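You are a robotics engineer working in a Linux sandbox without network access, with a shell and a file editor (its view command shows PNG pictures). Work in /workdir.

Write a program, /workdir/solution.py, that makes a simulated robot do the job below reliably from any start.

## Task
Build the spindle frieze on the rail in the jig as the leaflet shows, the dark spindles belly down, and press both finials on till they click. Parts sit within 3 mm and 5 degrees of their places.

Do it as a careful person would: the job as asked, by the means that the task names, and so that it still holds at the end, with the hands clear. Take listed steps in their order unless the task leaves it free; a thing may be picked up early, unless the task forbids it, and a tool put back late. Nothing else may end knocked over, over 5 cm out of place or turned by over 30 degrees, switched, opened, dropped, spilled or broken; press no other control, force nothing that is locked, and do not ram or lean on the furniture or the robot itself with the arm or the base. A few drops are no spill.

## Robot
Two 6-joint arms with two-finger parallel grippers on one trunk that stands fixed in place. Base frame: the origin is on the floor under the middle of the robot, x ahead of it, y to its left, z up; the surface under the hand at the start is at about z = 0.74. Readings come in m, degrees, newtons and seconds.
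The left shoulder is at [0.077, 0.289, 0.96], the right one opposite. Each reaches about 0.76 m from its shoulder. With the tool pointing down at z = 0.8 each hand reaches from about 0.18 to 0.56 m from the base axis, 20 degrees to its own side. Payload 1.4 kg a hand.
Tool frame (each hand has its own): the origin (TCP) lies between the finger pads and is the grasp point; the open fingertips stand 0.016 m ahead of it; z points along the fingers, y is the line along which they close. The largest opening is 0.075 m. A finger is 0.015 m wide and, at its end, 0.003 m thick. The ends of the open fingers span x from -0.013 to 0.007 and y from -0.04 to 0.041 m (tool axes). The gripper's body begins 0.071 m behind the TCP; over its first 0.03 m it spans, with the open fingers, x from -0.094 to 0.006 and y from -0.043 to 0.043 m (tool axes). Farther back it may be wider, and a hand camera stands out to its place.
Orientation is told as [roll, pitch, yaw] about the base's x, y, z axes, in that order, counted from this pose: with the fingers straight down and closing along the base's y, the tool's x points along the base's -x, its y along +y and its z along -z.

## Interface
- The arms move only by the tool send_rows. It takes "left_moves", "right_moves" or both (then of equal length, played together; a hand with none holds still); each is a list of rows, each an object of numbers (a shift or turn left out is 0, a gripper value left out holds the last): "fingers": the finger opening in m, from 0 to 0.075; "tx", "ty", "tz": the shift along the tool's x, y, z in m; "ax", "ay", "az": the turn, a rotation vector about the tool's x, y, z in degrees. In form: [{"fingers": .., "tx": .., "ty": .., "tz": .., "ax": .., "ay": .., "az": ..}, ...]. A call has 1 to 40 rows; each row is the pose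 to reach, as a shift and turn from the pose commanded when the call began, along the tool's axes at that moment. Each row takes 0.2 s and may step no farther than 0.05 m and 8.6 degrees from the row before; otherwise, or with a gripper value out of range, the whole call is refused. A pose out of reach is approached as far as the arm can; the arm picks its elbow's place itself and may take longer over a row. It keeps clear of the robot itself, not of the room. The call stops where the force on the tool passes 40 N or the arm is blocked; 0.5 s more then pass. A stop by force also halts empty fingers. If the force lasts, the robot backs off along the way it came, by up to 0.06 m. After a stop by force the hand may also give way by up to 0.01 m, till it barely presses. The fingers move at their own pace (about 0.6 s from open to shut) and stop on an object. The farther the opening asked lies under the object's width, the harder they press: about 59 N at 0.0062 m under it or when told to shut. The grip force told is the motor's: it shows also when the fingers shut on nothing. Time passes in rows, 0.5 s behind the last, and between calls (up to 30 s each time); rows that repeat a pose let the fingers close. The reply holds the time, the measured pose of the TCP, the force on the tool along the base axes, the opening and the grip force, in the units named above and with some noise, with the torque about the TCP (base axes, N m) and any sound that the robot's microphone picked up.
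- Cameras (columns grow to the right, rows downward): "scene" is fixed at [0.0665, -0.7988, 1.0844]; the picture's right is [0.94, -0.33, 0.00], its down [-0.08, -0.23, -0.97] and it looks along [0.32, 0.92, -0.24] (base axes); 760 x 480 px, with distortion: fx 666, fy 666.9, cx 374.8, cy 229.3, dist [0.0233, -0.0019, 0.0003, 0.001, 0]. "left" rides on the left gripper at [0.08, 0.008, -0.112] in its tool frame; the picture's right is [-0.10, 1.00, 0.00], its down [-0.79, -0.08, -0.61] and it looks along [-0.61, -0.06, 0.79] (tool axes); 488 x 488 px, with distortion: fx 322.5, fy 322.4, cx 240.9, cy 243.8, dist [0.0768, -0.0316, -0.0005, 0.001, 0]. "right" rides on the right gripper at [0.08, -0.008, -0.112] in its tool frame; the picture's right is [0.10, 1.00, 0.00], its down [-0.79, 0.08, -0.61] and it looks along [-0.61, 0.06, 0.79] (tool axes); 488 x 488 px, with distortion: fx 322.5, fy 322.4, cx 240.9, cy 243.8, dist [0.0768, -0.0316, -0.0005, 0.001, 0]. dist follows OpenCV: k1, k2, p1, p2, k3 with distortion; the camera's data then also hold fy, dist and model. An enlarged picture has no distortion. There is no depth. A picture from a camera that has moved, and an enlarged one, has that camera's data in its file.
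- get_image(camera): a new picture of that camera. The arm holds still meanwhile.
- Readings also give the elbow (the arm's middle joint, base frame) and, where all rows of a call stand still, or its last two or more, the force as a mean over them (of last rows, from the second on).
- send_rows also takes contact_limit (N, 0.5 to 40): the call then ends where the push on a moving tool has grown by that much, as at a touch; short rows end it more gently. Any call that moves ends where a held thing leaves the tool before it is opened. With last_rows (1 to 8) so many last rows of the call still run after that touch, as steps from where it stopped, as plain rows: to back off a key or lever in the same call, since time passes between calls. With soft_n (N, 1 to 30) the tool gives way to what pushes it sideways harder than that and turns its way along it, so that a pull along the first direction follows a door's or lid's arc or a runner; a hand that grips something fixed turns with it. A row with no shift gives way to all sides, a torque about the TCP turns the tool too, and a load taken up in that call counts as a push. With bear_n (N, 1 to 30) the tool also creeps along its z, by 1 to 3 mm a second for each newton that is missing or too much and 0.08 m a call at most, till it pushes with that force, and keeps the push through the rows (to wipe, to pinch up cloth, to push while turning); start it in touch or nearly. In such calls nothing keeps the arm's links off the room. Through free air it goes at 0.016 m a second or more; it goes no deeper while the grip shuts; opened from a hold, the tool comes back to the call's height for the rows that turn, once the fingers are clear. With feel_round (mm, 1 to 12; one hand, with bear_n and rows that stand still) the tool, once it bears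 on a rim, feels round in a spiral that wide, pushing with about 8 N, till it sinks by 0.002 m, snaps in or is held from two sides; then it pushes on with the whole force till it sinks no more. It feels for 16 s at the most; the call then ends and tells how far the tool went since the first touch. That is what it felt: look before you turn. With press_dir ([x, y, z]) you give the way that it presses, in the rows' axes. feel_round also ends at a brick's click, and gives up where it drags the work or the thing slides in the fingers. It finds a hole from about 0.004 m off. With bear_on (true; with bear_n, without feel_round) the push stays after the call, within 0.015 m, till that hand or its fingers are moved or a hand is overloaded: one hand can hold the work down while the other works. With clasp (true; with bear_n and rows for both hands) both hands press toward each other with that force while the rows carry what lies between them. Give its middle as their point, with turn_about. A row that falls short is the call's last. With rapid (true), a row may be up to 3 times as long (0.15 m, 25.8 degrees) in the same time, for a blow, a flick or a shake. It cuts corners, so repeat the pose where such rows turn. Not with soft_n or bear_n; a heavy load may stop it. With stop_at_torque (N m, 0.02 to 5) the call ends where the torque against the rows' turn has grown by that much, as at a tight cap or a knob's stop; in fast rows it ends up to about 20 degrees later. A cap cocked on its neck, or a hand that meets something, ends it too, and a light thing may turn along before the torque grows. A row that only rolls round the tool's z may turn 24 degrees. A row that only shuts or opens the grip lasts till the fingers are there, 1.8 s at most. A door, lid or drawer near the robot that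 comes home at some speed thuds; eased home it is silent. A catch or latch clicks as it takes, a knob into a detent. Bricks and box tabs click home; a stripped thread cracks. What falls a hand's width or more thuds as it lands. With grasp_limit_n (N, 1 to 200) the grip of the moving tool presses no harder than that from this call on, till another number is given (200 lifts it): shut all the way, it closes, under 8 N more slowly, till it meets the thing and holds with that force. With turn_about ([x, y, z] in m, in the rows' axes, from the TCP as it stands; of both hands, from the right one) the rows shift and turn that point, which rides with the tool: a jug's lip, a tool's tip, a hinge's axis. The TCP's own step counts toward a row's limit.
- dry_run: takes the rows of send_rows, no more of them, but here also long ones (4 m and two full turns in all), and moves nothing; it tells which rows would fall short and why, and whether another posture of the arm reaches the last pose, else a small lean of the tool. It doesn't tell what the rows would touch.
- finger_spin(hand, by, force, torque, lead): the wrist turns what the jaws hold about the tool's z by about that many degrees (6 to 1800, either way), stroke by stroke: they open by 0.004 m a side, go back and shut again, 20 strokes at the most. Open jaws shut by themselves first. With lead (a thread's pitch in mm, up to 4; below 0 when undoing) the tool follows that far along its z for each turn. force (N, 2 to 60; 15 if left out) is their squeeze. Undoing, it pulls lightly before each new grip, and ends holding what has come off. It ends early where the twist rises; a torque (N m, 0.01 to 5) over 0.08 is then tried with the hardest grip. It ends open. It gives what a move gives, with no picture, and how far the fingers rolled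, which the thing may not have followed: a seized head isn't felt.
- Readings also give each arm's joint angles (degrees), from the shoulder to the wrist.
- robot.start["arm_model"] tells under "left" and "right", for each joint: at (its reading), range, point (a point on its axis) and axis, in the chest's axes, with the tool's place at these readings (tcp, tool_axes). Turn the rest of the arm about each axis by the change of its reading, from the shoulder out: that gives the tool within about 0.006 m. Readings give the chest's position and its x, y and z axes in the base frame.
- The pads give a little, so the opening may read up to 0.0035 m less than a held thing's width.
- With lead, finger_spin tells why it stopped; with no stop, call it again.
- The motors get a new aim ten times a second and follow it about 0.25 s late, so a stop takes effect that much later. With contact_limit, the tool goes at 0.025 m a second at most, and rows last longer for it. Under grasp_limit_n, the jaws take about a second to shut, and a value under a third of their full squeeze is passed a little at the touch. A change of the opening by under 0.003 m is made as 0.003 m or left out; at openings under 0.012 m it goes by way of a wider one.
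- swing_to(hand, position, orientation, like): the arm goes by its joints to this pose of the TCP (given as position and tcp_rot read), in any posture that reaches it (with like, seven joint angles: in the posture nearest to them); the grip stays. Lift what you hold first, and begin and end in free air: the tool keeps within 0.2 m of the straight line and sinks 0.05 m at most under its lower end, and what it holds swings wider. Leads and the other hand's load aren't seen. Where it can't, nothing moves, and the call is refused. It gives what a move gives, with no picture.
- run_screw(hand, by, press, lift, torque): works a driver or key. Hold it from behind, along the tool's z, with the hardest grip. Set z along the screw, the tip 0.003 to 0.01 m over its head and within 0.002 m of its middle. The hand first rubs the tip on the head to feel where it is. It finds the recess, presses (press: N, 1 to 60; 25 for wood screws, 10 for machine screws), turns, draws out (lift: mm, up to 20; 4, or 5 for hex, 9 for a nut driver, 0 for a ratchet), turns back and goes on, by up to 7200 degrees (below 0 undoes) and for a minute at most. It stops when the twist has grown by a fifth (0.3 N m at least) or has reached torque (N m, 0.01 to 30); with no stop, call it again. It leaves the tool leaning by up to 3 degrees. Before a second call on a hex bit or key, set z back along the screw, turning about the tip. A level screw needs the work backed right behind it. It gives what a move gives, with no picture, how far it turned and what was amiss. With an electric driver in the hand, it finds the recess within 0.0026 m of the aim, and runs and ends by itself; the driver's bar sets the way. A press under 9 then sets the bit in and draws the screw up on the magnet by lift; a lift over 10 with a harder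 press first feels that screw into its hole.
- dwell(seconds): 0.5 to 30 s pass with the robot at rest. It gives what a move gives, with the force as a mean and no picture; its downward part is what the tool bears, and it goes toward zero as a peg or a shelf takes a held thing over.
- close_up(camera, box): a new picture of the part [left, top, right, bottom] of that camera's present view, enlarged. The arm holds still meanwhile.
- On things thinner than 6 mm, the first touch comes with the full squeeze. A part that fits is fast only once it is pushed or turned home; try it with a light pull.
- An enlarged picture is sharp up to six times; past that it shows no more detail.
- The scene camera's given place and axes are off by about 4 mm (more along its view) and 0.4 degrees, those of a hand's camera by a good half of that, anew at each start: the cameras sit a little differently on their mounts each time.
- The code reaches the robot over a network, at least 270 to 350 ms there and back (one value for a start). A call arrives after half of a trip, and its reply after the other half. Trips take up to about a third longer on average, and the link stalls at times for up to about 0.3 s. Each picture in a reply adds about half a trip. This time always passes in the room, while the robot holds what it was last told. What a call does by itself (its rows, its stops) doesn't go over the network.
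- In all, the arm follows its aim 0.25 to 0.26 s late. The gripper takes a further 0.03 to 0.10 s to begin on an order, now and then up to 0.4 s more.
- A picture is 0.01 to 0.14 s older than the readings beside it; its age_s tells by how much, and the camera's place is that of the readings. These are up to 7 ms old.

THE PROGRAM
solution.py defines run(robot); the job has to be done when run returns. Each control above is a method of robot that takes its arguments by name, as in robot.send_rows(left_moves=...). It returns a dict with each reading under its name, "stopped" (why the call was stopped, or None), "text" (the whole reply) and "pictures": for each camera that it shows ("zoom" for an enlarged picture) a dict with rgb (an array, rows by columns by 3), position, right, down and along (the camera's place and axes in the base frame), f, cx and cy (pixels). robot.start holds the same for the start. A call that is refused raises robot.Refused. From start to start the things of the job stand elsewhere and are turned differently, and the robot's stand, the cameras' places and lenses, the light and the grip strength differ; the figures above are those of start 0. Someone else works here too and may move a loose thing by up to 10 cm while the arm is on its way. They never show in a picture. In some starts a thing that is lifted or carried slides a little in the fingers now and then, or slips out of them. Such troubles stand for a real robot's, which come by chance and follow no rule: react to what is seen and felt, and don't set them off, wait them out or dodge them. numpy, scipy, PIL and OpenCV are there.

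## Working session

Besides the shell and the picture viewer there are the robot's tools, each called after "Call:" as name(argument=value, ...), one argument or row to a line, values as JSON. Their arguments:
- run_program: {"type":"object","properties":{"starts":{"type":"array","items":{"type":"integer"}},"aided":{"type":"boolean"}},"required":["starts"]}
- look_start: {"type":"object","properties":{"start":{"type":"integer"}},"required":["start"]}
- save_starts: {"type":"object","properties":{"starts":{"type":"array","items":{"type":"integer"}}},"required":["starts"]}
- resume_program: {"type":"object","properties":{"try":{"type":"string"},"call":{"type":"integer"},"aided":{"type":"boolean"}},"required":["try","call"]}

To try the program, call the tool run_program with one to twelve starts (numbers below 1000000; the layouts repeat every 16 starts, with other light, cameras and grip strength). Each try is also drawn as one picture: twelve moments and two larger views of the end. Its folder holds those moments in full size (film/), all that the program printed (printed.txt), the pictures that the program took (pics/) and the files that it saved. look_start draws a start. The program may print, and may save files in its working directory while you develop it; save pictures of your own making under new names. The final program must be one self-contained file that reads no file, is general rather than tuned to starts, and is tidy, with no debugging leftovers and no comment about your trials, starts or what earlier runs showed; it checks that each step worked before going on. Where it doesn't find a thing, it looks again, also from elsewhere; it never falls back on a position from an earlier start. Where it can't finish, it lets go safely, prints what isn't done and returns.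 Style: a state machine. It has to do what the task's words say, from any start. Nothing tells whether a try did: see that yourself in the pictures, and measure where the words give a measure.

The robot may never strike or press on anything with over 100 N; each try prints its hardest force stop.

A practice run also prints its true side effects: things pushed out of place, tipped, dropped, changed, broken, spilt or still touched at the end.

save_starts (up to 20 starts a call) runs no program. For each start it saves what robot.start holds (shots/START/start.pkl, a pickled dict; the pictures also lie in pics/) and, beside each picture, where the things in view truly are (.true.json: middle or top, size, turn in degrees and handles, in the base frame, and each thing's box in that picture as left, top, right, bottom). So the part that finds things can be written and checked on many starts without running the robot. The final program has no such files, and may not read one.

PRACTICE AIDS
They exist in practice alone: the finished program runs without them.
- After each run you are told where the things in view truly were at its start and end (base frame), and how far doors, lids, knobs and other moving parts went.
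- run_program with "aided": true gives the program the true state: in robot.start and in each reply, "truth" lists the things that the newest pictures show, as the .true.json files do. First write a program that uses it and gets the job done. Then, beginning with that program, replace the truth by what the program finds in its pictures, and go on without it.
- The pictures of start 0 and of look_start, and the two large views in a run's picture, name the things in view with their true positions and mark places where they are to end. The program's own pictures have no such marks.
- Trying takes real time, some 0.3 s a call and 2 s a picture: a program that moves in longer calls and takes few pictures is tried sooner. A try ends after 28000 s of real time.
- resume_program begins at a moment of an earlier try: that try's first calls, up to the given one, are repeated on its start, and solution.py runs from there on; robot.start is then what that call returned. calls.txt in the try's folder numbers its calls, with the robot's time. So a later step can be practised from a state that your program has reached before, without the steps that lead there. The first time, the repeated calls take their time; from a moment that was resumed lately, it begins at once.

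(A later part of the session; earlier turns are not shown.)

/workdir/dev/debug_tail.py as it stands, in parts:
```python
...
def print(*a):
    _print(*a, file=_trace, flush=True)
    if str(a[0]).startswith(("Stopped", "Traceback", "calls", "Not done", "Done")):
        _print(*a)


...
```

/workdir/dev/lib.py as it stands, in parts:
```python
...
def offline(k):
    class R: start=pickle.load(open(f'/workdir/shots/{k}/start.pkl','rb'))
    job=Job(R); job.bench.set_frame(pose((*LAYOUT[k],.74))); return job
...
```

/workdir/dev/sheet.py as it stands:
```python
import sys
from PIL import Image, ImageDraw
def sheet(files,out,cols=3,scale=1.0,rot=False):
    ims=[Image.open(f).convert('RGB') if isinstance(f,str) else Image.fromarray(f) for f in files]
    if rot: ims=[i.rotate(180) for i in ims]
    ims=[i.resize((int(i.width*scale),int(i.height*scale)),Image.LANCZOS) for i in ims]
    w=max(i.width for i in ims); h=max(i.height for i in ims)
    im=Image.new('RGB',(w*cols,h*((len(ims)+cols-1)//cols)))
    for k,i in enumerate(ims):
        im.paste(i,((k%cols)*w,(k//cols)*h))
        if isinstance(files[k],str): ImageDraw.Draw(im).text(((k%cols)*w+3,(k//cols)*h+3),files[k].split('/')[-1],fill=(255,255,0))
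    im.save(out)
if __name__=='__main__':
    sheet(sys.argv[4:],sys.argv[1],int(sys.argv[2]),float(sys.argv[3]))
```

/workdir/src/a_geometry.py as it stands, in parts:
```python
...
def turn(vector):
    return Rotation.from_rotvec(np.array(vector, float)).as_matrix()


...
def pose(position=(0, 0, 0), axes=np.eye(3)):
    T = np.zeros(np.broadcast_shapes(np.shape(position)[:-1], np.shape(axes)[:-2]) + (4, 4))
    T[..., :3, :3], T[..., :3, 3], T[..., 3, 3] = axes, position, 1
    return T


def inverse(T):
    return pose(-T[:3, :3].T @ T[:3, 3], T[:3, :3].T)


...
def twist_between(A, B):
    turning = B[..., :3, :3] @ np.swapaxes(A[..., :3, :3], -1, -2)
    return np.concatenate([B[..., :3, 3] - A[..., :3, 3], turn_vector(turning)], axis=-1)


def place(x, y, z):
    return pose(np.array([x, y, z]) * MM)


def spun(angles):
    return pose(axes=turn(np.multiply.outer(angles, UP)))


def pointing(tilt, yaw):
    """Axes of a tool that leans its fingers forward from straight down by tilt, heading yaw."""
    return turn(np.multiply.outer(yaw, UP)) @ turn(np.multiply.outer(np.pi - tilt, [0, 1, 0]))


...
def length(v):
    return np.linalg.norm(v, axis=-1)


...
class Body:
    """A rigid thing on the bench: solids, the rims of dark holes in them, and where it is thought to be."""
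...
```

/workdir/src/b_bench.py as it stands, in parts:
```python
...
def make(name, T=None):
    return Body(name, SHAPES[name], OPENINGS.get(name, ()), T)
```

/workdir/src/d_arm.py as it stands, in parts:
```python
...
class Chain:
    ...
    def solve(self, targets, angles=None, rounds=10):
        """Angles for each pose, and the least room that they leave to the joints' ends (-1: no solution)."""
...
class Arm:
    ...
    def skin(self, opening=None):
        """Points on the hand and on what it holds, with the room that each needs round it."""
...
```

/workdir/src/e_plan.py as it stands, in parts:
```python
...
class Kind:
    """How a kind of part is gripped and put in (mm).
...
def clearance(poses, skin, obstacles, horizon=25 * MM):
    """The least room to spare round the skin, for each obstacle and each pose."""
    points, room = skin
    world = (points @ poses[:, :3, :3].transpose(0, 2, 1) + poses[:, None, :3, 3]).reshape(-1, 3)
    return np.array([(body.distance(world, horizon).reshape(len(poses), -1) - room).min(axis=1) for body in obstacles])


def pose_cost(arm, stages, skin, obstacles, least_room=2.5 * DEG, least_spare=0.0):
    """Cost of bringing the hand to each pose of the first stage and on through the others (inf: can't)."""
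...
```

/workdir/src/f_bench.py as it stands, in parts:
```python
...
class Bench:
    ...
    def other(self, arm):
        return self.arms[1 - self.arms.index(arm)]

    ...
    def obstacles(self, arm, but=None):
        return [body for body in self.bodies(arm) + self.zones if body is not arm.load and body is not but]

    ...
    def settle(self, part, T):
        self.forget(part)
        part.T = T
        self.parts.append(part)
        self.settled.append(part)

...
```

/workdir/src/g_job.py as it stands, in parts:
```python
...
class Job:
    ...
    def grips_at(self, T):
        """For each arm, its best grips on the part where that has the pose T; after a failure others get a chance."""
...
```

```bash
cd /workdir && cat dev/t42.py | head -40; grep -l "left the tool" runs/*/trace.txt | head -20; for f in $(grep -l "left the tool" runs/*/trace.txt); do echo $f; grep -B4 "left the tool" $f | cut -c1-200 | tail -5; done | head -60
```

```text
from lib import *
# true slides, with the state and the time since the grip
for pre in sys.argv[1:]:
  for r in sorted(glob.glob('/workdir/runs/'+pre+'*')):
    if not os.path.exists(r+'/log.pkl'): continue
    L=pickle.load(open(r+'/log.pkl','rb')); prev=None; t={}; shut=None; n0=0
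    for e in L:
        if e['kind']=='call':
            t[e['n']]=e['reply'].get('t',t.get(e['n']-1))
            if e['name']=='send_rows' and any(v[0].get('fingers')==0 for k,v in e['kw'].items() if k.endswith('moves')): shut=e['n']; prev=None
        if e['kind']=='camera': cam=e
        if e['kind']=='state': prev=None
        if e['kind']=='locate' and e['held'] and e['err'] is not None and cam['placed']:
            mid={"post":60,"finial":18,"top rail":11}.get(e['name'],50)
            true=apply(e['T'],mid*MM*UP)-e['err']*MM; p=apply(cam['mount']@inverse(cam['T']),true)/MM
            if prev is None: prev=(apply(cam['mount']@inverse(cam['T']),apply(e['before'],mid*MM*UP))/MM,shut,cam['opening'])
            if length(p-prev[0])>3 and e['n']!=prev[1]: print(r[-11:],f"{e['name']:13s} calls +{prev[1]-shut}..+{e['n']-shut} t {t[prev[1]]-t[shut]:.0f}..{t[e['n']]-t[shut]:.0f} d {(p-prev[0]).round(0)} (call {e['n']})")
            prev=(p,e['n'],cam['opening'])
runs/013_start31/trace.txt
runs/016_start50/trace.txt
runs/013_start31/trace.txt
    fit 205 r top rail [1.0] moved [-0.  -0.1  0.  -0.   0.   0. ] err [-0.5  1.6 -0.2]
    fit 207 r top rail [1.0] moved [-0.   0.1 -0.  -0.   0.  -0. ] err [-0.5  1.6 -0.2]
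CLOSE 207 
LIFT 208 width 35.5
   [call 209: {'stopped': 'stopped in row 6 (right hand): the held thing left the tool; the commanded pose is now the measured one', 'stopped in row 6 (right hand)': 'the held thing left the tool; the
runs/016_start50/trace.txt
CLOSE 202 
LIFT 203 width 35.7
    fit 205 r top rail [1.0, 0.98] moved [-0.2  0.  -0.1 -0.   0.   0. ] err [-0.3  0.6  0.2]
CARRY 205 
   [call 206: {'stopped': 'stopped in row 4 (right hand): the held thing left the tool; the commanded pose is now the measured one', 'stopped in row 4 (right hand)': 'the held thing left the tool; the
```

```bash
cd /workdir && python3 - <<'EOF'
exec(open('/workdir/dev/lib.py').read().split("if __name__")[0])
job=offline(12)
for a in job.arms:
    print(a.side, np.degrees(a.chain.limits).T, a.chain.points, a.chain.axes)
print(job.arms[0].mount)
EOF
sed -n 1,200p dev/ed.py
```

```text
left [[-148.  -88.   20.  -88.    2. -118.]
 [ 173.  118.  175.   88.  178.  118.]] [[0.06 0.3  0.92]
 [0.08 0.3  0.96]
 [0.12 0.3  1.22]
 [0.37 0.3  1.21]
 [0.41 0.3  1.14]
 [0.37 0.3  1.1 ]] [[ 0.    0.   -1.  ]
 [-0.01  1.    0.  ]
 [-0.01  1.    0.  ]
 [-0.01  1.    0.  ]
 [ 1.    0.01  0.  ]
 [-0.   -0.    1.  ]]
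right [[-148.  -88.   20.  -88.    2. -118.]
 [ 173.  118.  175.   88.  178.  118.]] [[ 0.06 -0.3   0.92]
 [ 0.07 -0.29  0.96]
 [ 0.15 -0.2   1.2 ]
 [ 0.32 -0.01  1.21]
 [ 0.34  0.01  1.14]
 [ 0.32 -0.01  1.1 ]] [[ 0.    0.    1.  ]
 [-0.74  0.67  0.  ]
 [-0.74  0.67  0.  ]
 [-0.74  0.67  0.  ]
 [-0.67 -0.74 -0.01]
 [-0.    0.01 -1.  ]]
[[-0.1  -0.79 -0.61  0.08]
 [ 1.   -0.08 -0.06  0.01]
 [ 0.   -0.61  0.79 -0.11]
 [ 0.    0.    0.    1.  ]]
def sub(p,a,b):
    p='/workdir/'+p; s=open(p).read(); assert s.count(a)==1,(p,a,s.count(a)); open(p,'w').write(s.replace(a,b))
def between(p,a,b,new):
    p='/workdir/'+p; s=open(p).read(); i=s.index(a); j=s.index(b,i) if b else len(s); open(p,'w').write(s[:i]+new+s[j:])
A,B,C,D,E,F,G=['src/'+n+'.py' for n in 'a_geometry b_bench c_vision d_arm e_plan f_bench g_job'.split()]
```

```bash
cd /workdir && cp -r src src_old4 && cat > dev/t50.py <<'EOF'
from lib import *
import time
def rolled(deg):
    c=place(0,0,11); return c@pose(axes=turn([0,deg*DEG,0]))@inverse(c)
kind=KINDS['top rail']
for k in (12,9,6,2):
  job=offline(k); b=job.bench; rng=job.rng
  for s in job.seats[:7]:
      p=make(s.name); b.settle(p,b.T@s.offset)
  for a in job.arms:
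      a.read=pose((0.28,0.36*a.sign,1.02),pointing(8*DEG,0)); a.angles=a.chain.solve(a.read[None])[0][0]; a.opening=0.036
  for roll in (180,90,-90):
    box=b.T@place(-120,0,0 if roll==180 else 7)
    part=make('top rail',box@rolled(roll)); job.part=part; job.seat=job.seats[7]
    opts=job.grips_at(box)
    for h,giver in enumerate(job.arms):
        tools,cost=opts[h]; cost=cost+kind.costs; g=cost.argmin()
        if not np.isfinite(cost[g]): print(k,roll,giver.side,'no pick'); continue
        t0=time.time()
        taker=b.other(giver); giver.load=part; giver.hold=inverse(tools[g])@part.T
        flat=b.T@place(-115,0,0)
        tt,tc=job.grips_at(flat)[1-h]; tc=tc+kind.costs
        grips=np.concatenate([s@inverse(flat)@tt for s in kind.spins]); tc=np.tile(tc,2)
        w=36
        hand=Body("hand", WRIST + [Box(105, w + 48, -58, -25, x=-45), Box(50, w + 24, -25, 16, x=-17)],T=inverse(giver.hold))
        sp=np.minimum(*[clearance(G,taker.skin(kind.opening),[hand])[0] for G in (grips,grips@pose(-STAND_OFF*UP))])
        tc=np.where(sp>10*MM,tc,np.inf)
        N=1500
        M=pose(rng.uniform((0.28,-0.1,0.93),(0.42,0.1,1.1),(N,3)),Rotation.random(N,random_state=1).as_matrix())
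        obs=[o for o in b.obstacles(giver) if o.name!='hand']
        T=M@inverse(giver.hold); pts,room=giver.skin()
        c1=pose_cost(giver,[T,T@pose(-STAND_OFF*UP)],(pts,room+15*MM),obs,least_room=6*DEG)
        M,c1=M[np.isfinite(c1)],c1[np.isfinite(c1)]
        c1+=length(twist_between(part.T,M)[:,3:])/DEG*0.1
        best=[]
        for j in np.argsort(tc)[:6]:
            T=M@grips[j]; c2=pose_cost(taker,[T,T@pose(-STAND_OFF*UP)],taker.skin(kind.opening),obs,least_room=6*DEG)
            c=c1+c2+tc[j]+0.1*length(twist_between(tt[j%len(tt)],T)[:,3:])/DEG; i=c.argmin(); best.append((c[i],np.isfinite(c).sum(),j,i))
        c,n,j,i=min(best)
        G=M[i]@inverse(giver.hold); T=M[i]@grips[j]
        print(k,roll,giver.side[0],'tilt',round(kind.tilts[g]/DEG),'n',len(M),[x[1] for x in best],'c %.0f'%c,'at',M[i][:3,3],'axis',M[i][:3,1],'gz',G[:3,2],'tz',T[:3,2],'tg y %.0f tilt %.0f'%(grips[j][1,3]/MM,kind.tilts[j%len(tt)]/DEG),'%.1fs'%(time.time()-t0))
        giver.load=None
EOF
cd dev && python3 t50.py
```

```text
12 180 l tilt 15 n 105 [np.int64(0), np.int64(0), np.int64(1), np.int64(0), np.int64(0), np.int64(1)] c 53 at [0.38 0.07 1.05] axis [-0.83  0.1   0.54] gz [ 0.06 -0.98 -0.21] tz [0.09 0.99 0.12] tg y 30 tilt 5 0.6s
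12 180 r tilt 15 n 94 [np.int64(0), np.int64(0), np.int64(0), np.int64(0), np.int64(0), np.int64(0)] c inf at [0.38 0.07 0.93] axis [ 0.7  -0.13  0.7 ] gz [ 0.74  0.63 -0.25] tz [-0.58 -0.68  0.45] tg y -30 tilt 0 0.5s
12 90 l tilt 15 n 117 [np.int64(0), np.int64(0), np.int64(0), np.int64(0), np.int64(0), np.int64(0)] c inf at [ 0.4  -0.1   0.95] axis [-0.7  -0.31 -0.64] gz [ 0.86 -0.1  -0.49] tz [ 0.09 -0.93  0.36] tg y 0 tilt 0 0.6s
12 90 r tilt 15 n 112 [np.int64(0), np.int64(0), np.int64(0), np.int64(0), np.int64(0), np.int64(0)] c inf at [ 0.42 -0.01  1.  ] axis [0.06 0.97 0.23] gz [ 0.96  0.25 -0.14] tz [-0.2   0.24 -0.95] tg y 0 tilt 0 0.5s
12 -90 l tilt 15 n 117 [np.int64(0), np.int64(0), np.int64(0), np.int64(0), np.int64(0), np.int64(0)] c inf at [ 0.38 -0.02  1.09] axis [ 0.22  0.94 -0.24] gz [ 0.28 -0.54 -0.79] tz [ 0.91 -0.11  0.4 ] tg y 0 tilt 0 0.6s
12 -90 r tilt 15 n 103 [np.int64(0), np.int64(0), np.int64(0), np.int64(0), np.int64(0), np.int64(0)] c inf at [0.31 0.05 1.06] axis [0.68 0.72 0.16] gz [-0.18  0.68 -0.71] tz [ 0.64 -0.47 -0.61] tg y 0 tilt 0 0.8s
9 180 l tilt 15 n 95 [np.int64(0), np.int64(0), np.int64(1), np.int64(1), np.int64(0), np.int64(0)] c 53 at [0.38 0.07 1.05] axis [-0.83  0.1   0.54] gz [ 0.06 -0.98 -0.21] tz [0.09 0.99 0.12] tg y 30 tilt 5 0.6s
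9 180 r tilt 15 n 79 [np.int64(0), np.int64(0), np.int64(0), np.int64(0), np.int64(0), np.int64(0)] c inf at [ 0.36 -0.1   1.02] axis [-0.71  0.67  0.21] gz [ 0.29  0.84 -0.46] tz [-0.49 -0.69  0.53] tg y -30 tilt 0 0.5s
9 90 l tilt 15 n 100 [np.int64(0), np.int64(0), np.int64(0), np.int64(0), np.int64(0), np.int64(0)] c inf at [ 0.29 -0.06  1.05] axis [-0.67  0.24 -0.7 ] gz [ 0.71 -0.51 -0.49] tz [-0.49 -0.85  0.18] tg y 0 tilt 0 0.6s
9 90 r tilt 15 n 98 [np.int64(0), np.int64(0), np.int64(0), np.int64(0), np.int64(0), np.int64(0)] c inf at [ 0.42 -0.01  1.  ] axis [0.06 0.97 0.23] gz [ 0.96  0.25 -0.14] tz [-0.2   0.24 -0.95] tg y 0 tilt 0 0.5s
9 -90 l tilt 15 n 100 [np.int64(0), np.int64(0), np.int64(0), np.int64(0), np.int64(0), np.int64(0)] c inf at [ 0.38 -0.02  1.09] axis [ 0.22  0.94 -0.24] gz [ 0.28 -0.54 -0.79] tz [ 0.91 -0.11  0.4 ] tg y 0 tilt 0 0.6s
9 -90 r tilt 15 n 95 [np.int64(0), np.int64(0), np.int64(0), np.int64(0), np.int64(0), np.int64(0)] c inf at [0.31 0.05 1.06] axis [0.68 0.72 0.16] gz [-0.18  0.68 -0.71] tz [ 0.64 -0.47 -0.61] tg y 0 tilt 0 0.6s
6 180 l tilt 15 n 125 [np.int64(0), np.int64(0), np.int64(1), np.int64(1), np.int64(0), np.int64(1)] c 53 at [0.42 0.01 0.99] axis [-0.97  0.07 -0.23] gz [ 0.18 -0.98  0.07] tz [0.24 0.97 0.03] tg y 46 tilt 10 0.5s
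6 180 r tilt 15 n 107 [np.int64(0), np.int64(0), np.int64(0), np.int64(0), np.int64(0), np.int64(0)] c inf at [0.38 0.07 0.93] axis [ 0.7  -0.13  0.7 ] gz [ 0.74  0.63 -0.25] tz [-0.58 -0.68  0.45] tg y -30 tilt 0 0.5s
6 90 l tilt 15 n 120 [np.int64(0), np.int64(0), np.int64(0), np.int64(0), np.int64(0), np.int64(0)] c inf at [ 0.4  -0.1   0.95] axis [-0.7  -0.31 -0.64] gz [ 0.86 -0.1  -0.49] tz [ 0.09 -0.93  0.36] tg y 0 tilt 0 0.6s
6 90 r tilt 15 n 129 [np.int64(0), np.int64(0), np.int64(0), np.int64(0), np.int64(0), np.int64(0)] c inf at [ 0.42 -0.01  1.  ] axis [0.06 0.97 0.23] gz [ 0.96  0.25 -0.14] tz [-0.2   0.24 -0.95] tg y 0 tilt 0 0.5s
6 -90 l tilt 15 n 127 [np.int64(0), np.int64(0), np.int64(0), np.int64(0), np.int64(0), np.int64(0)] c inf at [ 0.38 -0.02  1.09] axis [ 0.22  0.94 -0.24] gz [ 0.28 -0.54 -0.79] tz [ 0.91 -0.11  0.4 ] tg y 0 tilt 0 0.6s
6 -90 r tilt 15 n 109 [np.int64(0), np.int64(0), np.int64(0), np.int64(0), np.int64(0), np.int64(0)] c inf at [0.31 0.05 1.06] axis [0.68 0.72 0.16] gz [-0.18  0.68 -0.71] tz [ 0.64 -0.47 -0.61] tg y 0 tilt 0 0.6s
2 180 l tilt 15 n 125 [np.int64(0), np.int64(0), np.int64(1), np.int64(1), np.int64(0), np.int64(0)] c 54 at [0.38 0.07 1.05] axis [-0.83  0.1   0.54] gz [ 0.06 -0.98 -0.21] tz [0.09 0.99 0.12] tg y 30 tilt 5 0.6s
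2 180 r tilt 15 n 107 [np.int64(0), np.int64(0), np.int64(0), np.int64(0), np.int64(0), np.int64(0)] c inf at [0.38 0.07 0.93] axis [ 0.7  -0.13  0.7 ] gz [ 0.74  0.63 -0.25] tz [-0.69 -0.65  0.32] tg y -29 tilt 10 0.5s
2 90 l tilt 15 n 121 [np.int64(0), np.int64(0), np.int64(0), np.int64(0), np.int64(0), np.int64(0)] c inf at [ 0.4  -0.1   0.95] axis [-0.7  -0.31 -0.64] gz [ 0.86 -0.1  -0.49] tz [ 0.09 -0.93  0.36] tg y 0 tilt 0 0.8s
2 90 r tilt 15 n 128 [np.int64(0), np.int64(0), np.int64(0), np.int64(0), np.int64(0), np.int64(0)] c inf at [ 0.42 -0.1   0.94] axis [0.43 0.36 0.83] gz [ 0.33  0.91 -0.25] tz [-0.87  0.39  0.29] tg y 0 tilt 0 0.6s
2 -90 l tilt 15 n 127 [np.int64(0), np.int64(0), np.int64(0), np.int64(0), np.int64(0), np.int64(0)] c inf at [ 0.38 -0.02  1.09] axis [ 0.22  0.94 -0.24] gz [ 0.28 -0.54 -0.79] tz [ 0.91 -0.11  0.4 ] tg y 0 tilt 0 0.6s
2 -90 r tilt 15 n 110 [np.int64(0), np.int64(0), np.int64(0), np.int64(0), np.int64(0), np.int64(0)] c inf at [0.31 0.05 1.06] axis [0.68 0.72 0.16] gz [-0.18  0.68 -0.71] tz [ 0.64 -0.47 -0.61] tg y 0 tilt 0 0.7s
```

```bash
cd /workdir && cat > dev/t51.py <<'EOF'
from lib import *
import time
def rolled(deg):
    c=place(0,0,11); return c@pose(axes=turn([0,deg*DEG,0]))@inverse(c)
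kind=Kind(36,[(15,60),(15,-60)],2,[34,22],[(0,MORTISE,0),(0,-MORTISE,0)],heading=90)
KINDS['top rail']=kind
for k in (9,6):
  job=offline(k); b=job.bench; rng=job.rng
  for s in job.seats[:7]:
      p=make(s.name); b.settle(p,b.T@s.offset)
  for a in job.arms:
      a.read=pose((0.28,0.36*a.sign,1.02),pointing(8*DEG,0)); a.angles=a.chain.solve(a.read[None])[0][0]; a.opening=0.036
  for roll in (180,90,-90):
    box=b.T@place(-120,0,0 if roll==180 else 7)
    part=make('top rail',box@rolled(roll)); job.part=part; job.seat=job.seats[7]
    opts=job.grips_at(box)
    for h,giver in enumerate(job.arms):
      for g in (0,16):
        tools,cost=opts[h]
        if not np.isfinite(cost[g]): print(k,roll,giver.side,g,'no pick'); continue
        t0=time.time()
        taker=b.other(giver); giver.load=part; giver.hold=inverse(tools[g])@part.T
        flat=b.T@place(-115,0,0)
        tt,tc=job.grips_at(flat)[1-h]; tc=tc+kind.tilts/DEG*0.3
        grips=np.concatenate([s@inverse(flat)@tt for s in kind.spins]); tc=np.tile(tc,2)
        w=36 if roll==180 else 22
        hand=Body("hand", WRIST + [Box(105, w + 48, -58, -25, x=-45), Box(50, w + 24, -25, 16, x=-17)],T=inverse(giver.hold))
        sp=np.minimum(*[clearance(G,taker.skin(kind.opening),[hand])[0] for G in (grips,grips@pose(-STAND_OFF*UP))])
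        tc=np.where(sp>6*MM,tc,np.inf)
        N=800
        tilt,yaw,spin=np.radians(rng.uniform((30,20,-100),(100,110,100),(N,3))).T
        T=pose(rng.uniform((0.28,-0.08,0.93),(0.42,0.08,1.12),(N,3)),pointing(tilt,-giver.sign*yaw))@spun(spin)
        M=T@giver.hold
        obs=[o for o in b.obstacles(giver) if o.name!='hand']
        pts,room=giver.skin()
        c1=pose_cost(giver,[T,T@pose(-STAND_OFF*UP)],(pts,room+15*MM),obs,least_room=6*DEG)
        M,c1=M[np.isfinite(c1)],c1[np.isfinite(c1)]
        c1+=length(twist_between(part.T,M)[:,3:])/DEG*0.1
        best=[]
        for j in np.argsort(tc)[:6]:
            T=M@grips[j]; c2=pose_cost(taker,[T,T@pose(-STAND_OFF*UP)],taker.skin(kind.opening),obs,least_room=6*DEG)
            c=c1+c2+tc[j]+0.1*length(twist_between(tt[j%len(tt)],T)[:,3:])/DEG; i=c.argmin(); best.append((c[i],int(np.isfinite(c).sum()),j,i))
        c,n,j,i=min(best)
        G=M[i]@inverse(giver.hold); T=M[i]@grips[j]
        print(k,roll,giver.side[0],g,'n',len(M),[x[1] for x in best],'c %.0f'%c,'at',M[i][:3,3],'ax',M[i][:3,1],'gz',G[:3,2],'tz',T[:3,2],'tg',j//16%2,'t %.0f'%(kind.tilts[j%len(tt)]/DEG),'sp %.0f'%(sp[j]/MM))
        giver.load=None
EOF
cd dev && python3 t51.py
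```

```text
9 180 l 0 n 478 [8, 1, 5, 1, 5, 0] c 27 at [ 0.24 -0.05  1.13] ax [ 0.71 -0.3  -0.63] gz [-0.33 -0.94  0.07] tz [ 0.33  0.94 -0.07] tg 1 t 0 sp 17
9 180 l 16 n 279 [0, 2, 0, 1, 0, 1] c 29 at [0.33 0.07 1.05] ax [-0.33 -0.24 -0.91] gz [ 0.26 -0.95  0.16] tz [-0.26  0.95 -0.16] tg 0 t 0 sp 17
9 180 r 0 n 457 [10, 0, 8, 0, 8, 0] c 27 at [0.3  0.03 1.17] ax [0.09 0.36 0.93] gz [-0.2   0.92 -0.34] tz [ 0.2  -0.92  0.34] tg 1 t 0 sp 17
9 180 r 16 n 321 [0, 0, 0, 0, 0, 0] c inf at [ 0.39 -0.08  0.99] ax [0.51 0.67 0.54] gz [ 0.55  0.22 -0.8 ] tz [-0.55 -0.22  0.8 ] tg 1 t 0 sp 17
9 90 l 0 n 462 [0, 0, 0, 0, 0, 0] c inf at [0.36 0.02 0.98] ax [-0.56  0.12 -0.82] gz [ 0.48 -0.76 -0.44] tz [-0.67 -0.64  0.37] tg 0 t 0 sp -8
9 90 l 16 n 302 [0, 0, 0, 0, 0, 0] c inf at [ 0.34 -0.01  1.04] ax [ 0.26  0.88 -0.4 ] gz [ 0.41 -0.47 -0.78] tz [-0.88  0.04 -0.48] tg 1 t 0 sp 17
9 90 r 0 n 432 [0, 0, 0, 0, 0, 0] c inf at [0.35 0.08 1.11] ax [0.29 0.17 0.94] gz [-0.08  0.99 -0.15] tz [-0.95 -0.04  0.3 ] tg 0 t 0 sp -8
9 90 r 16 n 303 [0, 0, 0, 0, 0, 0] c inf at [0.4  0.07 1.03] ax [-0.98  0.18  0.08] gz [ 0.17  0.98 -0.07] tz [-0.09 -0.06 -0.99] tg 1 t 0 sp 17
9 -90 l 0 n 467 [159, 162, 0, 0, 0, 0] c 21 at [ 0.4  -0.08  1.13] ax [-0.56  0.33 -0.76] gz [ 0.38 -0.72 -0.59] tz [ 0.74  0.62 -0.28] tg 1 t 0 sp 9
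9 -90 l 16 n 312 [22, 112, 20, 101, 16, 93] c 23 at [0.36 0.04 0.93] ax [-0.6  -0.2  -0.78] gz [ 0.69 -0.62 -0.37] tz [ 0.41  0.76 -0.51] tg 0 t 0 sp 15
9 -90 r 0 n 446 [155, 157, 0, 0, 0, 0] c 20 at [0.43 0.07 1.11] ax [0.65 0.4  0.65] gz [ 0.33  0.61 -0.72] tz [ 0.68 -0.68 -0.26] tg 1 t 0 sp 9
9 -90 r 16 n 330 [16, 104, 15, 106, 13, 99] c 22 at [0.37 0.05 1.01] ax [ 0.72 -0.61  0.32] gz [ 0.67  0.74 -0.08] tz [ 0.19 -0.27 -0.94] tg 0 t 0 sp 15
6 180 l 0 n 567 [1, 1, 0, 0, 0, 0] c 37 at [0.34 0.02 1.13] ax [-0.93  0.19 -0.32] gz [-0.13 -0.97 -0.18] tz [0.13 0.97 0.18] tg 0 t 0 sp 17
6 180 l 16 n 389 [2, 1, 1, 0, 0, 0] c 29 at [0.33 0.07 1.05] ax [-0.33 -0.24 -0.91] gz [ 0.26 -0.95  0.16] tz [-0.26  0.95 -0.16] tg 0 t 0 sp 17
6 180 r 0 n 529 [12, 0, 10, 0, 9, 0] c 29 at [0.3  0.03 1.17] ax [0.09 0.36 0.93] gz [-0.2   0.92 -0.34] tz [ 0.2  -0.92  0.34] tg 1 t 0 sp 17
6 180 right 16 no pick
6 90 l 0 n 545 [0, 0, 0, 0, 0, 0] c inf at [ 0.36 -0.13  0.98] ax [-0.19  0.76 -0.62] gz [-0.12 -0.64 -0.76] tz [-0.97 -0.07  0.21] tg 0 t 0 sp -8
6 90 l 16 n 437 [0, 0, 0, 0, 0, 0] c inf at [ 0.27 -0.06  1.1 ] ax [-0.9  -0.44 -0.05] gz [ 0.45 -0.89 -0.1 ] tz [-0.   -0.12  0.99] tg 0 t 0 sp -11
6 90 r 0 n 542 [0, 0, 0, 0, 0, 0] c inf at [0.43 0.05 1.06] ax [0.69 0.09 0.72] gz [ 0.24  0.91 -0.34] tz [-0.68  0.4   0.61] tg 0 t 0 sp -8
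6 90 right 16 no pick
6 -90 l 0 n 506 [0, 0, 0, 0, 0, 0] c inf at [ 0.34 -0.07  1.05] ax [ 0.63  0.12 -0.76] gz [ 0.03 -0.99 -0.14] tz [ 0.77 -0.07  0.63] tg 0 t 0 sp -8
6 -90 l 16 n 434 [133, 126, 117, 105, 102, 0] c 22 at [ 0.37 -0.09  0.9 ] ax [-0.7  -0.32 -0.64] gz [ 0.57 -0.79 -0.22] tz [ 0.43  0.52 -0.74] tg 0 t 0 sp 15
6 -90 r 0 n 543 [168, 171, 0, 0, 0, 0] c 23 at [0.39 0.03 1.14] ax [ 0.42 -0.05  0.91] gz [ 0.55  0.8  -0.21] tz [ 0.72 -0.59 -0.36] tg 1 t 0 sp 9
6 -90 right 16 no pick
```

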